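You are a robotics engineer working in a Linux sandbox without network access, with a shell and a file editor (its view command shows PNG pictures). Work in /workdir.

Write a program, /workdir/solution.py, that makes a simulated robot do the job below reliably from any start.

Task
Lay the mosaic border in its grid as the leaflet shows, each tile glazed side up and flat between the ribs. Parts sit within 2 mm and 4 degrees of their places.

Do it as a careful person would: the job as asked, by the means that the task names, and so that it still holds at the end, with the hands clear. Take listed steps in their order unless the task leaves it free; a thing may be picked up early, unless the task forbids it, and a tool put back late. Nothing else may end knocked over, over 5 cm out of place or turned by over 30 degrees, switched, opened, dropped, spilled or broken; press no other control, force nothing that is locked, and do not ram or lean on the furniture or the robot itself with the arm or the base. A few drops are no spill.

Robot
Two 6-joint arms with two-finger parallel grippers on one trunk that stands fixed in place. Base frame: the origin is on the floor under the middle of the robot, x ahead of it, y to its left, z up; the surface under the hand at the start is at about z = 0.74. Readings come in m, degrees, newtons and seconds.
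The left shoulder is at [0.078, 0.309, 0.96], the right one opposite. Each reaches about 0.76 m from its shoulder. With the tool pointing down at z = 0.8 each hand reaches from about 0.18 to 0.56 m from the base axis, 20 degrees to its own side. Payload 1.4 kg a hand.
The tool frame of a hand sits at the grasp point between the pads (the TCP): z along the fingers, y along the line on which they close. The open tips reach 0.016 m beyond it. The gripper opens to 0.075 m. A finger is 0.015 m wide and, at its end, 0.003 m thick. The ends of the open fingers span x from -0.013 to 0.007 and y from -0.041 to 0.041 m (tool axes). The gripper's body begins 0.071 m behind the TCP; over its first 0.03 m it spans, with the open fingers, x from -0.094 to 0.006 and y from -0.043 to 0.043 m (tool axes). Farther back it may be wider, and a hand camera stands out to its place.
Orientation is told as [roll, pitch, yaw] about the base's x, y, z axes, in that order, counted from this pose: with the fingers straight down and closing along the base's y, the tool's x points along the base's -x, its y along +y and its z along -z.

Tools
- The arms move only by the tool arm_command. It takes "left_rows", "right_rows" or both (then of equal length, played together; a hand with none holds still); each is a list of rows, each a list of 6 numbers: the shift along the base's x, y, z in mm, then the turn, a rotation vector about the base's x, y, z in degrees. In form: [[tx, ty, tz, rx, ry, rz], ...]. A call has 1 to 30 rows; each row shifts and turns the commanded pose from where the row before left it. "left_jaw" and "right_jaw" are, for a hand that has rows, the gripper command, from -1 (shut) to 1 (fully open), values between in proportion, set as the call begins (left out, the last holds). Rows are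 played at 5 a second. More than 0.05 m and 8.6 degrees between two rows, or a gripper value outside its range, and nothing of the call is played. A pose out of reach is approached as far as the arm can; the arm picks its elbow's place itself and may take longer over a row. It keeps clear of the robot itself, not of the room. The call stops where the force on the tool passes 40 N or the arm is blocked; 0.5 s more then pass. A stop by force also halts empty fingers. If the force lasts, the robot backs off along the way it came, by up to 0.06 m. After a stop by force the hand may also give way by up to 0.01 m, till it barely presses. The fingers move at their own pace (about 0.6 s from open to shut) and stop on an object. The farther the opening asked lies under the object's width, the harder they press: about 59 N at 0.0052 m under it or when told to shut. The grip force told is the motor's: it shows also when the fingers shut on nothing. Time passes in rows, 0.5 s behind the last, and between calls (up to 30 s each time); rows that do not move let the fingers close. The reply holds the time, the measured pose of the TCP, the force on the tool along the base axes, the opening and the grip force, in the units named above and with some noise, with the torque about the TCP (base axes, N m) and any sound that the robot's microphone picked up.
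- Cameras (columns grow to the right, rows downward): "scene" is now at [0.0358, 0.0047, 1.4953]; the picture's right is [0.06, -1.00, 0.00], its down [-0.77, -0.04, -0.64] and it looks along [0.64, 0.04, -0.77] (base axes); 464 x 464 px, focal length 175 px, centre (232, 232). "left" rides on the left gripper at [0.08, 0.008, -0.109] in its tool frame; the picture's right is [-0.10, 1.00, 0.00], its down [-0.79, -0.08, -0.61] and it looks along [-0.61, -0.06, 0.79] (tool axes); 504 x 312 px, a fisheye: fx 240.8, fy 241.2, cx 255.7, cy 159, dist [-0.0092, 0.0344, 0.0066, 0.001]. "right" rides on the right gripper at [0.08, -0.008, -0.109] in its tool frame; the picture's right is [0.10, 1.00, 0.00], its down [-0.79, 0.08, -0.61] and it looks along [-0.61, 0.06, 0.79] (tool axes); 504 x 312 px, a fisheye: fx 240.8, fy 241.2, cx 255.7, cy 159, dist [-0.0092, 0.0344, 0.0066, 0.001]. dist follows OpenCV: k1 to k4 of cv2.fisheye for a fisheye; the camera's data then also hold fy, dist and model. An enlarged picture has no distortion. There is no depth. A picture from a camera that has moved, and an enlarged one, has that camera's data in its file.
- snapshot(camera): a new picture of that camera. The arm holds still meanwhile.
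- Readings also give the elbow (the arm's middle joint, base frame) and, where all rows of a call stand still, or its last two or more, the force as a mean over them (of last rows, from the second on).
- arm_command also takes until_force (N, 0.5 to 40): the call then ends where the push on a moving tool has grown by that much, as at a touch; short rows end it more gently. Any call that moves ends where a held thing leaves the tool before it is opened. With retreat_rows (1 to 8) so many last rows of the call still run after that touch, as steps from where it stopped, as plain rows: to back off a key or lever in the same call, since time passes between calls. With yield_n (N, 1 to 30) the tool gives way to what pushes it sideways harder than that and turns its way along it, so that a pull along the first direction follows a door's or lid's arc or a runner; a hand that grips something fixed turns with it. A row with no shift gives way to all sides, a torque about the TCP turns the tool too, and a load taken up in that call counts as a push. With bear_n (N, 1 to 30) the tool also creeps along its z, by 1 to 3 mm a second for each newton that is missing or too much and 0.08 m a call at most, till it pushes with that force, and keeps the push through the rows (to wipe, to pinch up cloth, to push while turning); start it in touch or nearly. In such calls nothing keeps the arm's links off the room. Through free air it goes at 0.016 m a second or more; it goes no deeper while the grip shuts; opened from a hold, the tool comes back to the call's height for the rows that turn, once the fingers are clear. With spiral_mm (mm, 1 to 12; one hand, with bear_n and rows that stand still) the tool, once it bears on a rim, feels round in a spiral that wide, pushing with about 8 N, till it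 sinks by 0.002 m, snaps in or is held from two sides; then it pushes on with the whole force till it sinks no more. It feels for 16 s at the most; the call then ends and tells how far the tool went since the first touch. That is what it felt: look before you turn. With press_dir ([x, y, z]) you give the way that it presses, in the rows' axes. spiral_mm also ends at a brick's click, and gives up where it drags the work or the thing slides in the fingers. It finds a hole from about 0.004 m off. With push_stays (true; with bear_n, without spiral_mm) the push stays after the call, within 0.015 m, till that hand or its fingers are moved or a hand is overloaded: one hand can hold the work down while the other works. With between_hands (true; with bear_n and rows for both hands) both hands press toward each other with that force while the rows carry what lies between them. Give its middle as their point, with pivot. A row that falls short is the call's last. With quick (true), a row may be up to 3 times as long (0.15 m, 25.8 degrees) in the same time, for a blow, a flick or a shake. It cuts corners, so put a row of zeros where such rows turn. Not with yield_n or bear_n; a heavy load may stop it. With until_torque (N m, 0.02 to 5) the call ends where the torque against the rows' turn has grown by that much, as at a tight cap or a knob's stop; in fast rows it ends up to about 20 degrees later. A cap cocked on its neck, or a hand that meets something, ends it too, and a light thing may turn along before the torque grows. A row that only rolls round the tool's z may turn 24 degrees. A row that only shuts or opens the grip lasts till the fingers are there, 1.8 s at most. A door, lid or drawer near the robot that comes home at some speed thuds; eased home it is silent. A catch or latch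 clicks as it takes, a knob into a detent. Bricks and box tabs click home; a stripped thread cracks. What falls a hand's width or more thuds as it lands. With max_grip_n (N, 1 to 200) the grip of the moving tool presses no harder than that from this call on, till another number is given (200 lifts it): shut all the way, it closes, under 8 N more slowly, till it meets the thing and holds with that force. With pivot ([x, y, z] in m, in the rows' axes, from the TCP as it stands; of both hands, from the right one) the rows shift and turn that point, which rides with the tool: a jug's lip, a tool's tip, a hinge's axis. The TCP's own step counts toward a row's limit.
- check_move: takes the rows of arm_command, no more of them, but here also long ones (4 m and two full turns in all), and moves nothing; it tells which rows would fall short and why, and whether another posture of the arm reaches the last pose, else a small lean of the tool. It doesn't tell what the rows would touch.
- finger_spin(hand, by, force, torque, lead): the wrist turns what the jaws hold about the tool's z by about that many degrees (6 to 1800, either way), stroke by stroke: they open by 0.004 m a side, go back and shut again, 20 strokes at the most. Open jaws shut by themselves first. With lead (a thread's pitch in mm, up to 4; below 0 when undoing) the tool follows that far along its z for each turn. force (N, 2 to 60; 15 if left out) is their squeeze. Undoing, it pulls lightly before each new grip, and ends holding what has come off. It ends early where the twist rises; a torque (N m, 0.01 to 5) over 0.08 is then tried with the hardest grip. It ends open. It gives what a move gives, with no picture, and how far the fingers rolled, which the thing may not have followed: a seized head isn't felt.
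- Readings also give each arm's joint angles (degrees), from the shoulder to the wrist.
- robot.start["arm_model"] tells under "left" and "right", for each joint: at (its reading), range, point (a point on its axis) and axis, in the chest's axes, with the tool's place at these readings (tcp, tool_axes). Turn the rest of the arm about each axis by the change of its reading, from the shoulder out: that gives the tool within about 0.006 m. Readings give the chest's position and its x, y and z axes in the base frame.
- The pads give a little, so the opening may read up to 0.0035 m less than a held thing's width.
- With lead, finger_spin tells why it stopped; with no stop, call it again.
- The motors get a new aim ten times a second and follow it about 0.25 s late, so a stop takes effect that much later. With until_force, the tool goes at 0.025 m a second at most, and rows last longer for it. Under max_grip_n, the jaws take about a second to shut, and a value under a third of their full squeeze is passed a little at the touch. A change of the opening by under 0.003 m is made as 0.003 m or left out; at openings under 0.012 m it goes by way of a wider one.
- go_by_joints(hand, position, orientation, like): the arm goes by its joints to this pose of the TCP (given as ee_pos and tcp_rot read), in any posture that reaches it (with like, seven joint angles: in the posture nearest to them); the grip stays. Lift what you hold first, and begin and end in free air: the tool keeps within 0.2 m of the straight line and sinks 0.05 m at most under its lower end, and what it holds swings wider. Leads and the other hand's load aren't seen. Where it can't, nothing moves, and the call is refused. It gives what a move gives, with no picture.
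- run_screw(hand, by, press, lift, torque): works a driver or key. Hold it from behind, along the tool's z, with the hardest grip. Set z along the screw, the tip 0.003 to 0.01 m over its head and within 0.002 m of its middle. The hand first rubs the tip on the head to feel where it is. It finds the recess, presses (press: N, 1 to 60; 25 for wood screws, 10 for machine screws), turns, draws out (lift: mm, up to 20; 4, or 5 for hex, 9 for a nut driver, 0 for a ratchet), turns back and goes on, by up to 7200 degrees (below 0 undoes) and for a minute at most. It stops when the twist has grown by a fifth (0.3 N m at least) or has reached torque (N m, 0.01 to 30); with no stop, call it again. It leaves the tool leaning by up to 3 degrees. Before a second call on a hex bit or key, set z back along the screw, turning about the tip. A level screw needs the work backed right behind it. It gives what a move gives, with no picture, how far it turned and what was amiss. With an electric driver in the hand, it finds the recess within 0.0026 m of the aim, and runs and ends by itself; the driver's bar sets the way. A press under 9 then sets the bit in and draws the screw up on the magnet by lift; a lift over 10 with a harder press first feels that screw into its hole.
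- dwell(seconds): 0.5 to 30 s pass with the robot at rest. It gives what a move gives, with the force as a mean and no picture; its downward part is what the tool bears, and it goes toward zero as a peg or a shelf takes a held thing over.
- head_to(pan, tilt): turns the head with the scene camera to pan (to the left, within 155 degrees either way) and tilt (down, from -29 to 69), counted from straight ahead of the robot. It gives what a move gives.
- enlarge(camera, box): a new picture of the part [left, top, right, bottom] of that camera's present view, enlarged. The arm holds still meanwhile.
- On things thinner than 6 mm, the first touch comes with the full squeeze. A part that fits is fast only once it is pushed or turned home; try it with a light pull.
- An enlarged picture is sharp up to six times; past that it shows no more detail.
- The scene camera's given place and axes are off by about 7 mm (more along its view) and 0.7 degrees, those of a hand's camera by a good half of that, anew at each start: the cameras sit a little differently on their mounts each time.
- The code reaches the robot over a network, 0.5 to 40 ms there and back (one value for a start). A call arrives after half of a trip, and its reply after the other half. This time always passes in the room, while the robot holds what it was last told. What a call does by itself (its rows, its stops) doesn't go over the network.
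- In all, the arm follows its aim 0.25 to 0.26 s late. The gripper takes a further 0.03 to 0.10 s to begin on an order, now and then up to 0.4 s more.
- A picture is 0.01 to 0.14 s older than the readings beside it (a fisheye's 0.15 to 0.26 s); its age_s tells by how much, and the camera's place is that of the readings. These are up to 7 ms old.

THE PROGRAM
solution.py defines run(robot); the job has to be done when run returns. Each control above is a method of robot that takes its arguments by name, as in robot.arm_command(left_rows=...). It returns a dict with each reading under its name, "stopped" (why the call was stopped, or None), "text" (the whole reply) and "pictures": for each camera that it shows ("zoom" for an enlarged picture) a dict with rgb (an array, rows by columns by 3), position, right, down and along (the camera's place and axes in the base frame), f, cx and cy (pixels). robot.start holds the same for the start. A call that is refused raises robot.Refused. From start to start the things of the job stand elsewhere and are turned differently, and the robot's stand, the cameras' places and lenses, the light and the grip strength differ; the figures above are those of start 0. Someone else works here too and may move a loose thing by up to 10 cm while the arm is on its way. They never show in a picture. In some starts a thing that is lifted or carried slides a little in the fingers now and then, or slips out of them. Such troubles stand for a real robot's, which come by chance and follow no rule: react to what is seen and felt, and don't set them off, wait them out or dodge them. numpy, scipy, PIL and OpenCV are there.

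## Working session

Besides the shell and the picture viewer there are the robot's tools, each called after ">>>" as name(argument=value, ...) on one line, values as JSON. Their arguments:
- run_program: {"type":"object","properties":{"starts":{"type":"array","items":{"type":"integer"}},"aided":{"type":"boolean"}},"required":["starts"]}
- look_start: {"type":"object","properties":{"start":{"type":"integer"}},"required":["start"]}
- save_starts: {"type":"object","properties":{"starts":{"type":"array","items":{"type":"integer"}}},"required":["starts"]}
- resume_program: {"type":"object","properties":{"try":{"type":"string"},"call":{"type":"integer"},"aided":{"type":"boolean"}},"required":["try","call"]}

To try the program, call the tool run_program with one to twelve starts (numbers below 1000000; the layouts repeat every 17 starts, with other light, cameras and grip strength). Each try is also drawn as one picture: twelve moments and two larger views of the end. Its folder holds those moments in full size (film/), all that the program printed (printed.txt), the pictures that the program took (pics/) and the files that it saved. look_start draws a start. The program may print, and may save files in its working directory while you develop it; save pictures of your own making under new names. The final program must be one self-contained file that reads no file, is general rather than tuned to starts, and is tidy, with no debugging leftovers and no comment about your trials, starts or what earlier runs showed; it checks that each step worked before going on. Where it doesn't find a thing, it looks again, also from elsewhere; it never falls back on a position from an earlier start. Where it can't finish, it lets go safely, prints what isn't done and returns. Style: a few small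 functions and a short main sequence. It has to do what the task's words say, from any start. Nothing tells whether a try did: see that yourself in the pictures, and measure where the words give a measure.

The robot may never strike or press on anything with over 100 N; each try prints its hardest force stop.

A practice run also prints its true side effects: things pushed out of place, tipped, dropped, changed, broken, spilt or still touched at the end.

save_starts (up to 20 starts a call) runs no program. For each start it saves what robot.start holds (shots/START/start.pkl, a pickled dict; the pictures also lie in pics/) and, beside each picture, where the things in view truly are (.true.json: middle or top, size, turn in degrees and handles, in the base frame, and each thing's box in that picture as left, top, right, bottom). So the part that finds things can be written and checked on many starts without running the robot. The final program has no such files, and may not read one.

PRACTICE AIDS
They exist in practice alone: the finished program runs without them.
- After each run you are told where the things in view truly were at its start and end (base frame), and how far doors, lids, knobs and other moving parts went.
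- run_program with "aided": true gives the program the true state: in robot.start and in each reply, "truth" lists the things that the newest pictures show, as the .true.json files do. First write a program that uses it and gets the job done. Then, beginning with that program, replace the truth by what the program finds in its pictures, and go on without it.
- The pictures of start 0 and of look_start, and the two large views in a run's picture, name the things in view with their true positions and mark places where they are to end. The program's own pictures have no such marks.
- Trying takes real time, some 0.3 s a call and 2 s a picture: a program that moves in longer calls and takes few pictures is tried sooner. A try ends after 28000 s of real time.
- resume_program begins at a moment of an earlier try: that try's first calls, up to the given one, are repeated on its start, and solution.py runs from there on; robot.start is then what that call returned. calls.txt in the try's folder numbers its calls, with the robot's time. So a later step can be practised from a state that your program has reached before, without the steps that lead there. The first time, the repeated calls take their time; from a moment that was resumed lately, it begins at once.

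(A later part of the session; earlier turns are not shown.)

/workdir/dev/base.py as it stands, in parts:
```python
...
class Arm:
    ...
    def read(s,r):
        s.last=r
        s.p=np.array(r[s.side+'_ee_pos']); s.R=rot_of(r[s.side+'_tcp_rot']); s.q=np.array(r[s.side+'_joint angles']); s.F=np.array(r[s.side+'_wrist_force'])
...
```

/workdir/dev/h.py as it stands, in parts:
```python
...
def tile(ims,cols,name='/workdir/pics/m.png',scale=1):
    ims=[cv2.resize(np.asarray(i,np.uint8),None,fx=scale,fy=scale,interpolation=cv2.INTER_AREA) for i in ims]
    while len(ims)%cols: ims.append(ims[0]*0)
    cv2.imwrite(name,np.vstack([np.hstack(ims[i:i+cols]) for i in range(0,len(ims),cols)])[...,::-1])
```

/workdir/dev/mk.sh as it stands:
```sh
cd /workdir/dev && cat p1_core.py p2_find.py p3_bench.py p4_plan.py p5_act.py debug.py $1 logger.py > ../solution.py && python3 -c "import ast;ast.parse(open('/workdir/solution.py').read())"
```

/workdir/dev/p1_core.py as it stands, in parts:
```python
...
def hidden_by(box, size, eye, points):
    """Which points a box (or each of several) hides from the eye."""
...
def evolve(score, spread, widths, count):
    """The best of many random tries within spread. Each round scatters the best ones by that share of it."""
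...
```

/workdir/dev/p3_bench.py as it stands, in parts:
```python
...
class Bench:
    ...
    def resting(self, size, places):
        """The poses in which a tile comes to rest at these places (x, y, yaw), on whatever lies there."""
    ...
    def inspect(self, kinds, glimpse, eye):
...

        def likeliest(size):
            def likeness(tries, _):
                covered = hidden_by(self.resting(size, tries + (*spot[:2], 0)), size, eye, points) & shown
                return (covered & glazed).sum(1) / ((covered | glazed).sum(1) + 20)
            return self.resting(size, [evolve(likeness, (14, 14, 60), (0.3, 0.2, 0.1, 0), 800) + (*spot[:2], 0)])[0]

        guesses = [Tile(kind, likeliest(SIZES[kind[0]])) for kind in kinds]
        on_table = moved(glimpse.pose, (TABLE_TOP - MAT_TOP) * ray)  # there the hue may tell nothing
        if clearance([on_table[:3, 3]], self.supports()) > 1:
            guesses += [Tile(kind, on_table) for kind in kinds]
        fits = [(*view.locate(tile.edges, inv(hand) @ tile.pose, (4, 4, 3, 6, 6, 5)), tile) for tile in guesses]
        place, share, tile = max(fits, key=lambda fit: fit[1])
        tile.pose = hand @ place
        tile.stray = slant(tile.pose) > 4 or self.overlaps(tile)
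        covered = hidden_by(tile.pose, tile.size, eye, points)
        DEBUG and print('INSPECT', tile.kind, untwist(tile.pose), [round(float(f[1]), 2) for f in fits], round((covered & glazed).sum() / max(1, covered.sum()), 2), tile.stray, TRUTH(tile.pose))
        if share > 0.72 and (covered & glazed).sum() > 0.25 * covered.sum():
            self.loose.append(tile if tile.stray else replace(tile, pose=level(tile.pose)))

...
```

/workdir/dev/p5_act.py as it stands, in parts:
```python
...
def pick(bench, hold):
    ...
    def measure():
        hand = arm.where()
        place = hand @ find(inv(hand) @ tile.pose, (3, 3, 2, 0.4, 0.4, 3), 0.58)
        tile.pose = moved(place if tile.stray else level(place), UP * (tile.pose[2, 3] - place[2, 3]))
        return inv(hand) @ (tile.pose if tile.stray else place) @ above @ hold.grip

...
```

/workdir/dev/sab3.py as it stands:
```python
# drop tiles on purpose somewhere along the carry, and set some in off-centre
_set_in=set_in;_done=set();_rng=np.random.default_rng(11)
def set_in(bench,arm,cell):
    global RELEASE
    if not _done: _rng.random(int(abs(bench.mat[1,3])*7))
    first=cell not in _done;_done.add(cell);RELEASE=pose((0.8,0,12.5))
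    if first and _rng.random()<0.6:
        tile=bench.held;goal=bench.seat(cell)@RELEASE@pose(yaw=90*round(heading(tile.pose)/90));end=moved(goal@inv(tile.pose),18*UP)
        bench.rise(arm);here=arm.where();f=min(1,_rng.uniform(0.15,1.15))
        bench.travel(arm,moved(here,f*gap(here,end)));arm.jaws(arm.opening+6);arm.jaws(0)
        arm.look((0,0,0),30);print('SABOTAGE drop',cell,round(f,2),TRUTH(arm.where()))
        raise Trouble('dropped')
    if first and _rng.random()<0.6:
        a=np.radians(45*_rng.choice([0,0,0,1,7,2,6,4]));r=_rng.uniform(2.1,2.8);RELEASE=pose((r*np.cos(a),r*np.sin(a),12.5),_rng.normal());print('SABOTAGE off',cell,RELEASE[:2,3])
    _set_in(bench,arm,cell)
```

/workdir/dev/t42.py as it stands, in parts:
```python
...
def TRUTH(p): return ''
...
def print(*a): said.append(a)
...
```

View /workdir/pics/m.png

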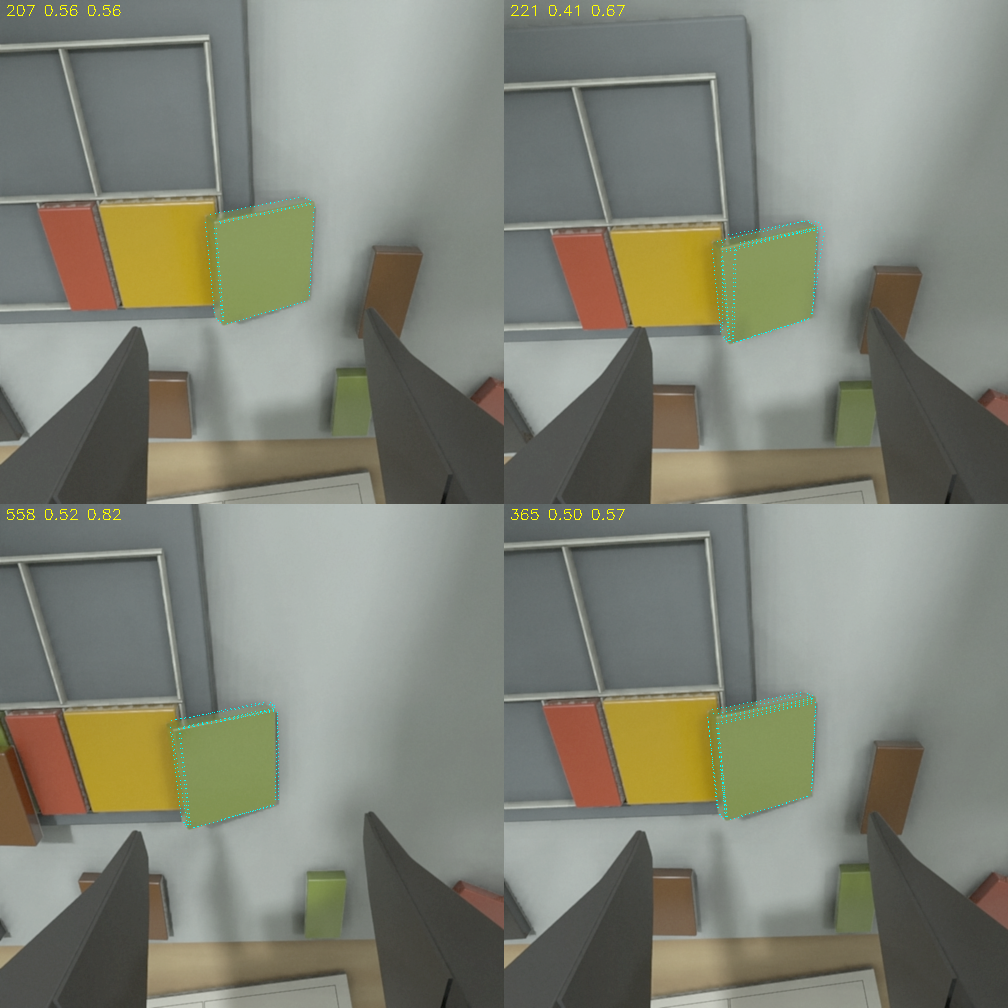

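```bash
cd /workdir/dev && python3 - <<'E'
import re,glob
for f in sorted(glob.glob('../runs/0[23][09]_start3*/debug.txt')):
    L=open(f).read().split('\n');cur=None
    for l in L:
        m=re.match(r'(\d+) PLAN.* table \w+ \[.*\] (\S+)',l)
        if 'PLAN' in l:
            if cur: print(f[8:20],*cur)
            cur=[m[1],m[2]] if m and float(m[2])>-4.5 else None
        m=re.match(r'\d+\s+tile \[.*\] (\S+)',l)
        if m and cur: cur.append(m[1])
        if cur and 'Cell' in l: cur.append(l[-25:])
E
awk '$1>=556 && $1<=600' ../runs/030_start315/debug.txt | cut -c1-150
```

```text
029_start307 65 -2.0 0.79 0.74 0.79 0.75
029_start307 304 -1.0 0.9 0.9
029_start309 116 1.0 0.88 0.87
029_start310 237 -1.0 0.87 0.8
030_start312 83 -1.0 0.9 0.9
030_start312 192 0.0 0.77 0.77
030_start312 311 -4.0 0.9 0.87
030_start312 369 -1.0 0.81 0.73
030_start312 452 -3.0 0.77 0.86 0.84
030_start312 614 -1.0 0.82 0.73
030_start312 685 0.0 0.73 0.75 0.74 the fingers missed a tile
030_start313 74 -2.0 0.78 0.81
030_start313 478 -2.0 0.68 0.52  tile is not where it was
030_start313 821 -1.0 0.68 0.69 0.63 0.64 the fingers missed a tile
030_start313 1709 -4.0 0.66 0.6 0.63 0.65 the fingers missed a tile
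030_start313 1741 2.0 0.64 0.62 0.54  tile is not where it was
030_start313 1769 -4.0 0.62 0.56  tile is not where it was
030_start313 1795 -2.0 0.59 0.56  tile is not where it was
030_start313 1933 -4.0 0.62 0.47  tile is not where it was
030_start313 2079 -4.0 0.54  tile is not where it was
030_start314 161 -4.0 0.93 0.85
030_start314 298 -4.0 0.9 0.86
030_start314 365 -4.0 0.86 0.84 0.82
030_start314 829 -4.0 0.9 0.98 0.97
030_start314 946 -3.0 0.62 0.59 0.63
030_start315 558 -4.0 0.88 0.87 0.92
030_start315 574 -3.0 0.87 0.85 0.81
030_start315 673 -2.0 0.93 0.91
030_start315 746 1.0 0.85 0.84 0.79
030_start315 843 -4.0 0.75 0.8 0.79
030_start315 945 -4.0 0.9 0.9 0.87
030_start315 1174 -4.0 0.89 0.97
556    glimpse ('narrow', 'green') [500.23 259.09  -2.97] 0.28 1.0
558 INSPECT ('square', 'green') [497.14 247.03 768.71 -18.08  22.42  85.74] [0.82] 0.83 True ('truth', [0.493, 0.25, 0.764], -90.0, 28)
558 PLAN 3 ('narrow', 'brown') table left [496.79 141.83 771.66  -0.65  -9.98  -6.66] -4.0
562    tile [-1.19 -1.61  0.72 -0.03  0.05 -0.33] 0.88 tips 26.0 brown
562    steer 20 [-3.95 -1.65 -5.59  0.36 -0.34  0.09]
564    tile [-0.27  0.    0.46 -0.02 -0.04  0.16] 0.87 tips 20.7 brown
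564    steer 20 [-0.35  0.12 -0.16 -0.16  0.12  0.15]
566    tile [-0.06 -0.5   0.02  0.03 -0.23  0.01] 0.92 tips 0.9 brown
566    steer 0 [-0.17 -0.8   0.1   0.07 -0.55 -0.09]
567    width 21.3 height 12.4
570    touch -0.4500000000000002 -0.1
571    touch -1.443413412530913 -0.1
572    touch 0.5131533419496002 2.2
573    touch 5.869843748754784 8.1
573    table -16.4
574 PLAN 3 ('narrow', 'brown') table left [491.2  246.04 766.23 -26.1   -4.21  -0.95] -3.0
579    tile [-0.11 -2.01 -3.63  0.11  0.18 -0.23] 0.87 tips 27.4 green
579    steer 20 [-0.82 -1.04 -4.48  0.23  0.04  0.32]
581    tile [ 1.28 -0.11 -3.45 -0.13  0.2  -0.  ] 0.85 tips 7.4 green
581    steer 0 [-0.95 -0.92 -1.84 -0.17  0.06 -0.14]
583    tile [ 1.84  0.01 -3.09  0.03  0.18 -0.02] 0.81 tips 4.3 green
583    steer 0 [ 1.8   0.57  0.64 -0.36 -0.22  0.03]
584    width 47.1 height 5.4
587    touch -2.191060392624741 -0.3
588    touch -0.45000000000002327 2.2
589    touch 5.050000000000046 8.6
589    table -12.5
590 PLAN 3 ('narrow', 'brown') direct left [334.43  58.92 740.    -0.03 -10.    -0.37]
595    tile [ 0.77 -0.34 -1.04  0.03 -0.08  0.03] 0.99 tips 28.7 brown
595    steer 20 [-1.64  0.59 -5.66  0.43 -0.42  0.24]
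597    tile [ 0.1  -0.13 -1.07  0.02 -0.09  0.09] 0.97 tips 23.1 brown
597    steer 20 [ 0.22  0.6  -0.08  0.14 -0.3   0.08]
599    tile [-0.7  -0.03 -0.31 -0.03  0.09 -0.26] 0.9 tips 2.4 brown
599    steer 0 [-0.08 -1.11  0.64 -0.18  0.19 -0.33]
600    touch 7.707466607067159 9.6
```

```bash
cd /workdir/dev && python3 - <<'E'
def sub(f,*pairs):
    s=open(f).read()
    for a,b in pairs:
        assert s.count(a)==1,(a,s.count(a))
        s=s.replace(a,b)
    open(f,'w').write(s)
sub('p3_bench.py',("""        def likeliest(size):
            def likeness(tries, _):
                covered = hidden_by(self.resting(size, tries + (*spot[:2], 0)), size, eye, points) & shown
                return (covered & glazed).sum(1) / ((covered | glazed).sum(1) + 20)
            return self.resting(size, [evolve(likeness, (14, 14, 60), (0.3, 0.2, 0.1, 0), 800) + (*spot[:2], 0)])[0]
""","""        def likeness(size, poses):
            covered = hidden_by(poses, size, eye, points) & shown
            return (covered & glazed).sum(-1) / ((covered | glazed).sum(-1) + 20)

        def likeliest(size):
            best = evolve(lambda tries, _: likeness(size, self.resting(size, tries + (*spot[:2], 0))),
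                          (14, 14, 60), (0.3, 0.2, 0.1, 0), 800)
            return self.resting(size, [best + (*spot[:2], 0)])[0]
"""),
("if share > 0.72 and (covered","if share + 0.4 * likeness(tile.size, tile.pose) > 0.8 and (covered"),
("tile.stray, TRUTH(tile.pose))","round(likeness(tile.size, tile.pose), 2), tile.stray, TRUTH(tile.pose))"))
sub('p5_act.py',("(3, 3, 2, 0.4, 0.4, 3), 0.58)","(3, 3, 2, 0.4, 0.4, 3), 0.45 if tile.stray else 0.58)"))
E
bash mk.sh sab3.py
```

```text
(no output)
```

>>> run_program(starts=[315,316,317,318,319,320], aided=true)

```text
start 315: the program ran to its end; ended at 1951 s after 1159 calls; force stops 0; side effects: none; picture: runs/031_start315/film.png
truly, at the start (base frame, m): mosaic grid middle [0.46, 0.08, 0.756], turned -90.0 degrees; square mosaic tile middle [0.505, -0.142, 0.754], turned -89.0 degrees; narrow mosaic tile middle [0.421, 0.384, 0.754], turned -92.0 degrees; square mosaic tile middle [0.589, -0.224, 0.754], turned -91.0 degrees; narrow mosaic tile middle [0.517, 0.312, 0.754], turned 86.0 degrees; square mosaic tile middle [0.587, -0.02, 0.754], turned -87.0 degrees; narrow mosaic tile middle [0.421, -0.224, 0.754], turned -87.0 degrees; square mosaic tile middle [0.505, -0.224, 0.754], turned -91.0 degrees; narrow mosaic tile middle [0.589, 0.302, 0.754], turned -90.0 degrees; square mosaic tile middle [0.505, 0.384, 0.754], turned -89.0 degrees; square mosaic tile middle [0.587, 0.18, 0.754], turned -94.0 degrees; narrow mosaic tile middle [0.421, -0.16, 0.754], turned -143.0 degrees; square mosaic tile middle [0.421, 0.302, 0.754], turned -92.0 degrees; narrow mosaic tile middle [0.587, 0.08, 0.754], turned -87.0 degrees; square mosaic tile middle [0.606, 0.393, 0.754], turned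 155.0 degrees; square mosaic tile middle [0.605, -0.144, 0.754], turned -47.0 degrees
truly, at the end (base frame, m): mosaic grid middle [0.46, 0.08, 0.756], turned -90.0 degrees; square mosaic tile middle [0.438, 0.08, 0.764], turned -91.0 degrees; narrow mosaic tile middle [0.489, 0.17, 0.764], turned -90.0 degrees; square mosaic tile middle [0.438, 0.207, 0.764], turned -90.0 degrees; narrow mosaic tile middle [0.489, 0.092, 0.764], turned 90.0 degrees; square mosaic tile middle [0.587, -0.02, 0.754], turned -87.0 degrees; narrow mosaic tile middle [0.489, 0.016, 0.764], turned -90.0 degrees; square mosaic tile middle [0.488, -0.022, 0.764], turned -90.0 degrees; narrow mosaic tile middle [0.488, -0.061, 0.764], turned -90.0 degrees; square mosaic tile middle [0.489, 0.131, 0.764], turned -90.0 degrees; square mosaic tile middle [0.438, 0.156, 0.764], turned -90.0 degrees; narrow mosaic tile middle [0.437, 0.118, 0.764], turned -90.0 degrees; square mosaic tile middle [0.489, 0.207, 0.764], turned -180.0 degrees; narrow mosaic tile middle [0.525, 0.113, 0.767], turned -89.0 degrees; square mosaic tile middle [0.489, 0.054, 0.764], turned -90.0 degrees; square mosaic tile middle [0.605, -0.144, 0.754], turned -46.0 degrees
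LEAFLET True
TILES 15 Counter()
Stopped: cell 13 could not be filled
Not done: cells [13, 14, 15], counted from the back left.

start 316: the program ran to its end; ended at 1516 s after 935 calls; force stops 0; side effects: none; picture: runs/031_start316/film.png
truly, at the start (base frame, m): mosaic grid middle [0.46, -0.02, 0.756], turned -90.0 degrees; square mosaic tile middle [0.505, -0.242, 0.754], turned -89.0 degrees; narrow mosaic tile middle [0.421, 0.284, 0.754], turned -92.0 degrees; square mosaic tile middle [0.589, -0.324, 0.754], turned -91.0 degrees; narrow mosaic tile middle [0.523, 0.192, 0.754], turned -144.0 degrees; square mosaic tile middle [0.587, -0.12, 0.754], turned -87.0 degrees; narrow mosaic tile middle [0.438, -0.309, 0.754], turned 98.0 degrees; square mosaic tile middle [0.505, -0.324, 0.754], turned -91.0 degrees; narrow mosaic tile middle [0.609, 0.203, 0.754], turned -47.0 degrees; square mosaic tile middle [0.505, 0.284, 0.754], turned -89.0 degrees; square mosaic tile middle [0.587, 0.08, 0.754], turned -94.0 degrees; narrow mosaic tile middle [0.421, -0.242, 0.754], turned -90.0 degrees; square mosaic tile middle [0.421, 0.202, 0.754], turned -92.0 degrees; narrow mosaic tile middle [0.587, -0.02, 0.754], turned -87.0 degrees; square mosaic tile middle [0.589, 0.284, 0.754], turned -93.0 degrees; square mosaic tile middle [0.589, -0.242, 0.754], turned -89.0 degrees
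truly, at the end (base frame, m): mosaic grid middle [0.46, -0.02, 0.756], turned -90.0 degrees; square mosaic tile middle [0.438, -0.02, 0.764], turned -90.0 degrees; narrow mosaic tile middle [0.488, 0.07, 0.764], turned -90.0 degrees; square mosaic tile middle [0.438, 0.107, 0.764], turned -90.0 degrees; narrow mosaic tile middle [0.488, -0.007, 0.764], turned -90.0 degrees; square mosaic tile middle [0.489, -0.045, 0.764], turned -90.0 degrees; narrow mosaic tile middle [0.489, -0.084, 0.764], turned 90.0 degrees; square mosaic tile middle [0.489, -0.122, 0.764], turned -91.0 degrees; narrow mosaic tile middle [0.489, -0.16, 0.764], turned -90.0 degrees; square mosaic tile middle [0.489, 0.031, 0.764], turned 0.0 degrees; square mosaic tile middle [0.438, 0.057, 0.764], turned -90.0 degrees; narrow mosaic tile middle [0.438, 0.018, 0.764], turned -90.0 degrees; square mosaic tile middle [0.489, 0.108, 0.764], turned -90.0 degrees; narrow mosaic tile middle [0.438, -0.058, 0.764], turned -90.0 degrees; square mosaic tile middle [0.438, -0.097, 0.764], turned -90.0 degrees; square mosaic tile middle [0.438, -0.147, 0.764], turned -90.0 degrees
LEAFLET True
TILES 15 Counter()
The border is laid.

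start 317: the program ran to its end; ended at 3531 s after 1914 calls; force stops 0; side effects: none; picture: runs/031_start317/film.png
truly, at the start (base frame, m): mosaic grid middle [0.46, 0.13, 0.756], turned -90.0 degrees; square mosaic tile middle [0.505, -0.092, 0.754], turned -89.0 degrees; narrow mosaic tile middle [0.421, 0.434, 0.754], turned -92.0 degrees; square mosaic tile middle [0.589, -0.174, 0.754], turned -91.0 degrees; narrow mosaic tile middle [0.497, 0.353, 0.754], turned -87.0 degrees; square mosaic tile middle [0.58, 0.044, 0.754], turned 46.0 degrees; narrow mosaic tile middle [0.41, -0.175, 0.754], turned 32.0 degrees; square mosaic tile middle [0.505, -0.174, 0.754], turned -91.0 degrees; narrow mosaic tile middle [0.589, 0.352, 0.754], turned -90.0 degrees; square mosaic tile middle [0.505, 0.434, 0.754], turned -89.0 degrees; square mosaic tile middle [0.587, 0.23, 0.754], turned -94.0 degrees; narrow mosaic tile middle [0.421, -0.092, 0.754], turned -90.0 degrees; square mosaic tile middle [0.421, 0.352, 0.754], turned -92.0 degrees; narrow mosaic tile middle [0.594, 0.153, 0.754], turned 18.0 degrees; square mosaic tile middle [0.589, 0.434, 0.754], turned -93.0 degrees; square mosaic tile middle [0.589, -0.092, 0.754], turned -89.0 degrees
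truly, at the end (base frame, m): mosaic grid middle [0.46, 0.13, 0.756], turned -90.0 degrees; square mosaic tile middle [0.438, 0.129, 0.764], turned -90.0 degrees; narrow mosaic tile middle [0.488, 0.219, 0.764], turned -90.0 degrees; square mosaic tile middle [0.438, 0.257, 0.764], turned -90.0 degrees; narrow mosaic tile middle [0.489, 0.143, 0.764], turned 90.0 degrees; square mosaic tile middle [0.438, 0.054, 0.764], turned 90.0 degrees; narrow mosaic tile middle [0.489, 0.066, 0.764], turned 90.0 degrees; square mosaic tile middle [0.489, 0.028, 0.764], turned -90.0 degrees; narrow mosaic tile middle [0.489, -0.01, 0.764], turned -90.0 degrees; square mosaic tile middle [0.489, 0.18, 0.764], turned -90.0 degrees; square mosaic tile middle [0.437, 0.206, 0.764], turned -90.0 degrees; narrow mosaic tile middle [0.438, 0.168, 0.764], turned -90.0 degrees; square mosaic tile middle [0.488, 0.257, 0.764], turned -90.0 degrees; narrow mosaic tile middle [0.38, 0.07, 0.751], turned 0.0 degrees; square mosaic tile middle [0.489, 0.104, 0.764], turned -90.0 degrees; square mosaic tile middle [0.325, 0.005, 0.745], turned -90.0 degrees
LEAFLET True
TILES 14 Counter({('square', 'green'): 1})
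Stopped: cell 15 could not be filled
Not done: cells [13, 15], counted from the back left.

start 318: the program ran to its end; ended at 1641 s after 1002 calls; force stops 0; side effects: none; picture: runs/031_start318/film.png
truly, at the start (base frame, m): mosaic grid middle [0.46, -0.07, 0.756], turned -90.0 degrees; square mosaic tile middle [0.505, -0.292, 0.754], turned -89.0 degrees; narrow mosaic tile middle [0.421, 0.234, 0.754], turned -92.0 degrees; square mosaic tile middle [0.574, -0.387, 0.754], turned 74.0 degrees; narrow mosaic tile middle [0.505, 0.152, 0.754], turned -86.0 degrees; square mosaic tile middle [0.577, -0.153, 0.754], turned -117.0 degrees; narrow mosaic tile middle [0.421, -0.374, 0.754], turned -87.0 degrees; square mosaic tile middle [0.505, -0.374, 0.754], turned -91.0 degrees; narrow mosaic tile middle [0.589, 0.152, 0.754], turned -90.0 degrees; square mosaic tile middle [0.505, 0.234, 0.754], turned -89.0 degrees; square mosaic tile middle [0.577, 0.039, 0.754], turned -9.0 degrees; narrow mosaic tile middle [0.421, -0.292, 0.754], turned -90.0 degrees; square mosaic tile middle [0.421, 0.152, 0.754], turned -92.0 degrees; narrow mosaic tile middle [0.587, -0.07, 0.754], turned -87.0 degrees; square mosaic tile middle [0.589, 0.234, 0.754], turned -93.0 degrees; square mosaic tile middle [0.589, -0.292, 0.754], turned -89.0 degrees
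truly, at the end (base frame, m): mosaic grid middle [0.461, -0.07, 0.756], turned -90.0 degrees; square mosaic tile middle [0.438, -0.07, 0.764], turned -90.0 degrees; narrow mosaic tile middle [0.489, 0.019, 0.764], turned 90.0 degrees; square mosaic tile middle [0.438, 0.058, 0.764], turned 90.0 degrees; narrow mosaic tile middle [0.49, -0.057, 0.764], turned -90.0 degrees; square mosaic tile middle [0.489, -0.095, 0.764], turned -90.0 degrees; narrow mosaic tile middle [0.489, -0.134, 0.764], turned -90.0 degrees; square mosaic tile middle [0.489, -0.172, 0.764], turned -90.0 degrees; narrow mosaic tile middle [0.489, -0.21, 0.764], turned -90.0 degrees; square mosaic tile middle [0.489, -0.019, 0.764], turned -90.0 degrees; square mosaic tile middle [0.439, 0.006, 0.764], turned 0.0 degrees; narrow mosaic tile middle [0.438, -0.032, 0.764], turned -90.0 degrees; square mosaic tile middle [0.489, 0.057, 0.764], turned -90.0 degrees; narrow mosaic tile middle [0.438, -0.108, 0.764], turned -90.0 degrees; square mosaic tile middle [0.438, -0.147, 0.764], turned -90.0 degrees; square mosaic tile middle [0.438, -0.197, 0.764], turned -91.0 degrees
LEAFLET True
TILES 15 Counter()
The border is laid.

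start 319: the program ran to its end; ended at 1683 s after 1029 calls; force stops 0; side effects: none; picture: runs/031_start319/film.png
truly, at the start (base frame, m): mosaic grid middle [0.46, 0.03, 0.756], turned -90.0 degrees; square mosaic tile middle [0.495, -0.208, 0.754], turned -104.0 degrees; narrow mosaic tile middle [0.421, 0.334, 0.754], turned -92.0 degrees; square mosaic tile middle [0.589, -0.274, 0.754], turned -91.0 degrees; narrow mosaic tile middle [0.505, 0.252, 0.754], turned -86.0 degrees; square mosaic tile middle [0.587, -0.07, 0.754], turned -87.0 degrees; narrow mosaic tile middle [0.421, -0.274, 0.754], turned -87.0 degrees; square mosaic tile middle [0.505, -0.274, 0.754], turned -91.0 degrees; narrow mosaic tile middle [0.589, 0.252, 0.754], turned -90.0 degrees; square mosaic tile middle [0.505, 0.334, 0.754], turned -89.0 degrees; square mosaic tile middle [0.587, 0.13, 0.754], turned -94.0 degrees; narrow mosaic tile middle [0.421, -0.192, 0.754], turned -90.0 degrees; square mosaic tile middle [0.421, 0.252, 0.754], turned -92.0 degrees; narrow mosaic tile middle [0.587, 0.03, 0.754], turned -87.0 degrees; square mosaic tile middle [0.589, 0.334, 0.754], turned -93.0 degrees; square mosaic tile middle [0.589, -0.192, 0.754], turned -89.0 degrees
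truly, at the end (base frame, m): mosaic grid middle [0.46, 0.03, 0.756], turned -90.0 degrees; square mosaic tile middle [0.438, 0.03, 0.764], turned -90.0 degrees; narrow mosaic tile middle [0.489, 0.119, 0.764], turned -89.0 degrees; square mosaic tile middle [0.438, 0.157, 0.764], turned -90.0 degrees; narrow mosaic tile middle [0.488, 0.043, 0.764], turned 90.0 degrees; square mosaic tile middle [0.489, 0.005, 0.764], turned -90.0 degrees; narrow mosaic tile middle [0.489, -0.034, 0.764], turned -90.0 degrees; square mosaic tile middle [0.489, -0.072, 0.764], turned -90.0 degrees; narrow mosaic tile middle [0.489, -0.11, 0.764], turned -90.0 degrees; square mosaic tile middle [0.488, 0.081, 0.764], turned 0.0 degrees; square mosaic tile middle [0.438, 0.106, 0.764], turned -90.0 degrees; narrow mosaic tile middle [0.438, 0.068, 0.764], turned -90.0 degrees; square mosaic tile middle [0.488, 0.158, 0.764], turned -90.0 degrees; narrow mosaic tile middle [0.438, -0.008, 0.764], turned -90.0 degrees; square mosaic tile middle [0.438, -0.047, 0.764], turned -90.0 degrees; square mosaic tile middle [0.438, -0.097, 0.764], turned -180.0 degrees
LEAFLET True
TILES 15 Counter()
The border is laid.

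start 320: the program ran to its end; ended at 4638 s after 2346 calls; force stops 0; side effects: none; picture: runs/031_start320/film.png
truly, at the start (base frame, m): mosaic grid middle [0.46, 0.08, 0.756], turned -90.0 degrees; square mosaic tile middle [0.515, -0.151, 0.754], turned 151.0 degrees; narrow mosaic tile middle [0.415, 0.402, 0.754], turned 81.0 degrees; square mosaic tile middle [0.601, -0.206, 0.754], turned 93.0 degrees; narrow mosaic tile middle [0.513, 0.32, 0.754], turned -144.0 degrees; square mosaic tile middle [0.588, -0.004, 0.754], turned -100.0 degrees; narrow mosaic tile middle [0.421, -0.224, 0.754], turned -87.0 degrees; square mosaic tile middle [0.505, -0.224, 0.754], turned -91.0 degrees; narrow mosaic tile middle [0.589, 0.302, 0.754], turned -90.0 degrees; square mosaic tile middle [0.505, 0.384, 0.754], turned -89.0 degrees; square mosaic tile middle [0.587, 0.18, 0.754], turned -94.0 degrees; narrow mosaic tile middle [0.421, -0.142, 0.754], turned -90.0 degrees; square mosaic tile middle [0.421, 0.302, 0.754], turned -92.0 degrees; narrow mosaic tile middle [0.587, 0.08, 0.754], turned -87.0 degrees; square mosaic tile middle [0.6, 0.397, 0.754], turned 62.0 degrees; square mosaic tile middle [0.589, -0.142, 0.754], turned -89.0 degrees
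truly, at the end (base frame, m): mosaic grid middle [0.46, 0.08, 0.756], turned -90.0 degrees; square mosaic tile middle [0.438, 0.08, 0.764], turned -180.0 degrees; narrow mosaic tile middle [0.489, 0.169, 0.764], turned 90.0 degrees; square mosaic tile middle [0.438, 0.207, 0.764], turned -180.0 degrees; narrow mosaic tile middle [0.488, 0.093, 0.764], turned -90.0 degrees; square mosaic tile middle [0.438, 0.004, 0.764], turned -90.0 degrees; narrow mosaic tile middle [0.489, 0.017, 0.764], turned 90.0 degrees; square mosaic tile middle [0.489, -0.022, 0.764], turned -90.0 degrees; narrow mosaic tile middle [0.488, -0.06, 0.764], turned -90.0 degrees; square mosaic tile middle [0.488, 0.131, 0.764], turned 180.0 degrees; square mosaic tile middle [0.437, 0.156, 0.764], turned -90.0 degrees; narrow mosaic tile middle [0.438, 0.118, 0.764], turned -90.0 degrees; square mosaic tile middle [0.489, 0.207, 0.764], turned -90.0 degrees; narrow mosaic tile middle [0.438, 0.042, 0.764], turned -90.0 degrees; square mosaic tile middle [0.489, 0.054, 0.764], turned 90.0 degrees; square mosaic tile middle [0.437, -0.048, 0.764], turned -90.0 degrees
LEAFLET True
TILES 15 Counter()
Not done: cells [6], counted from the back left.
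```

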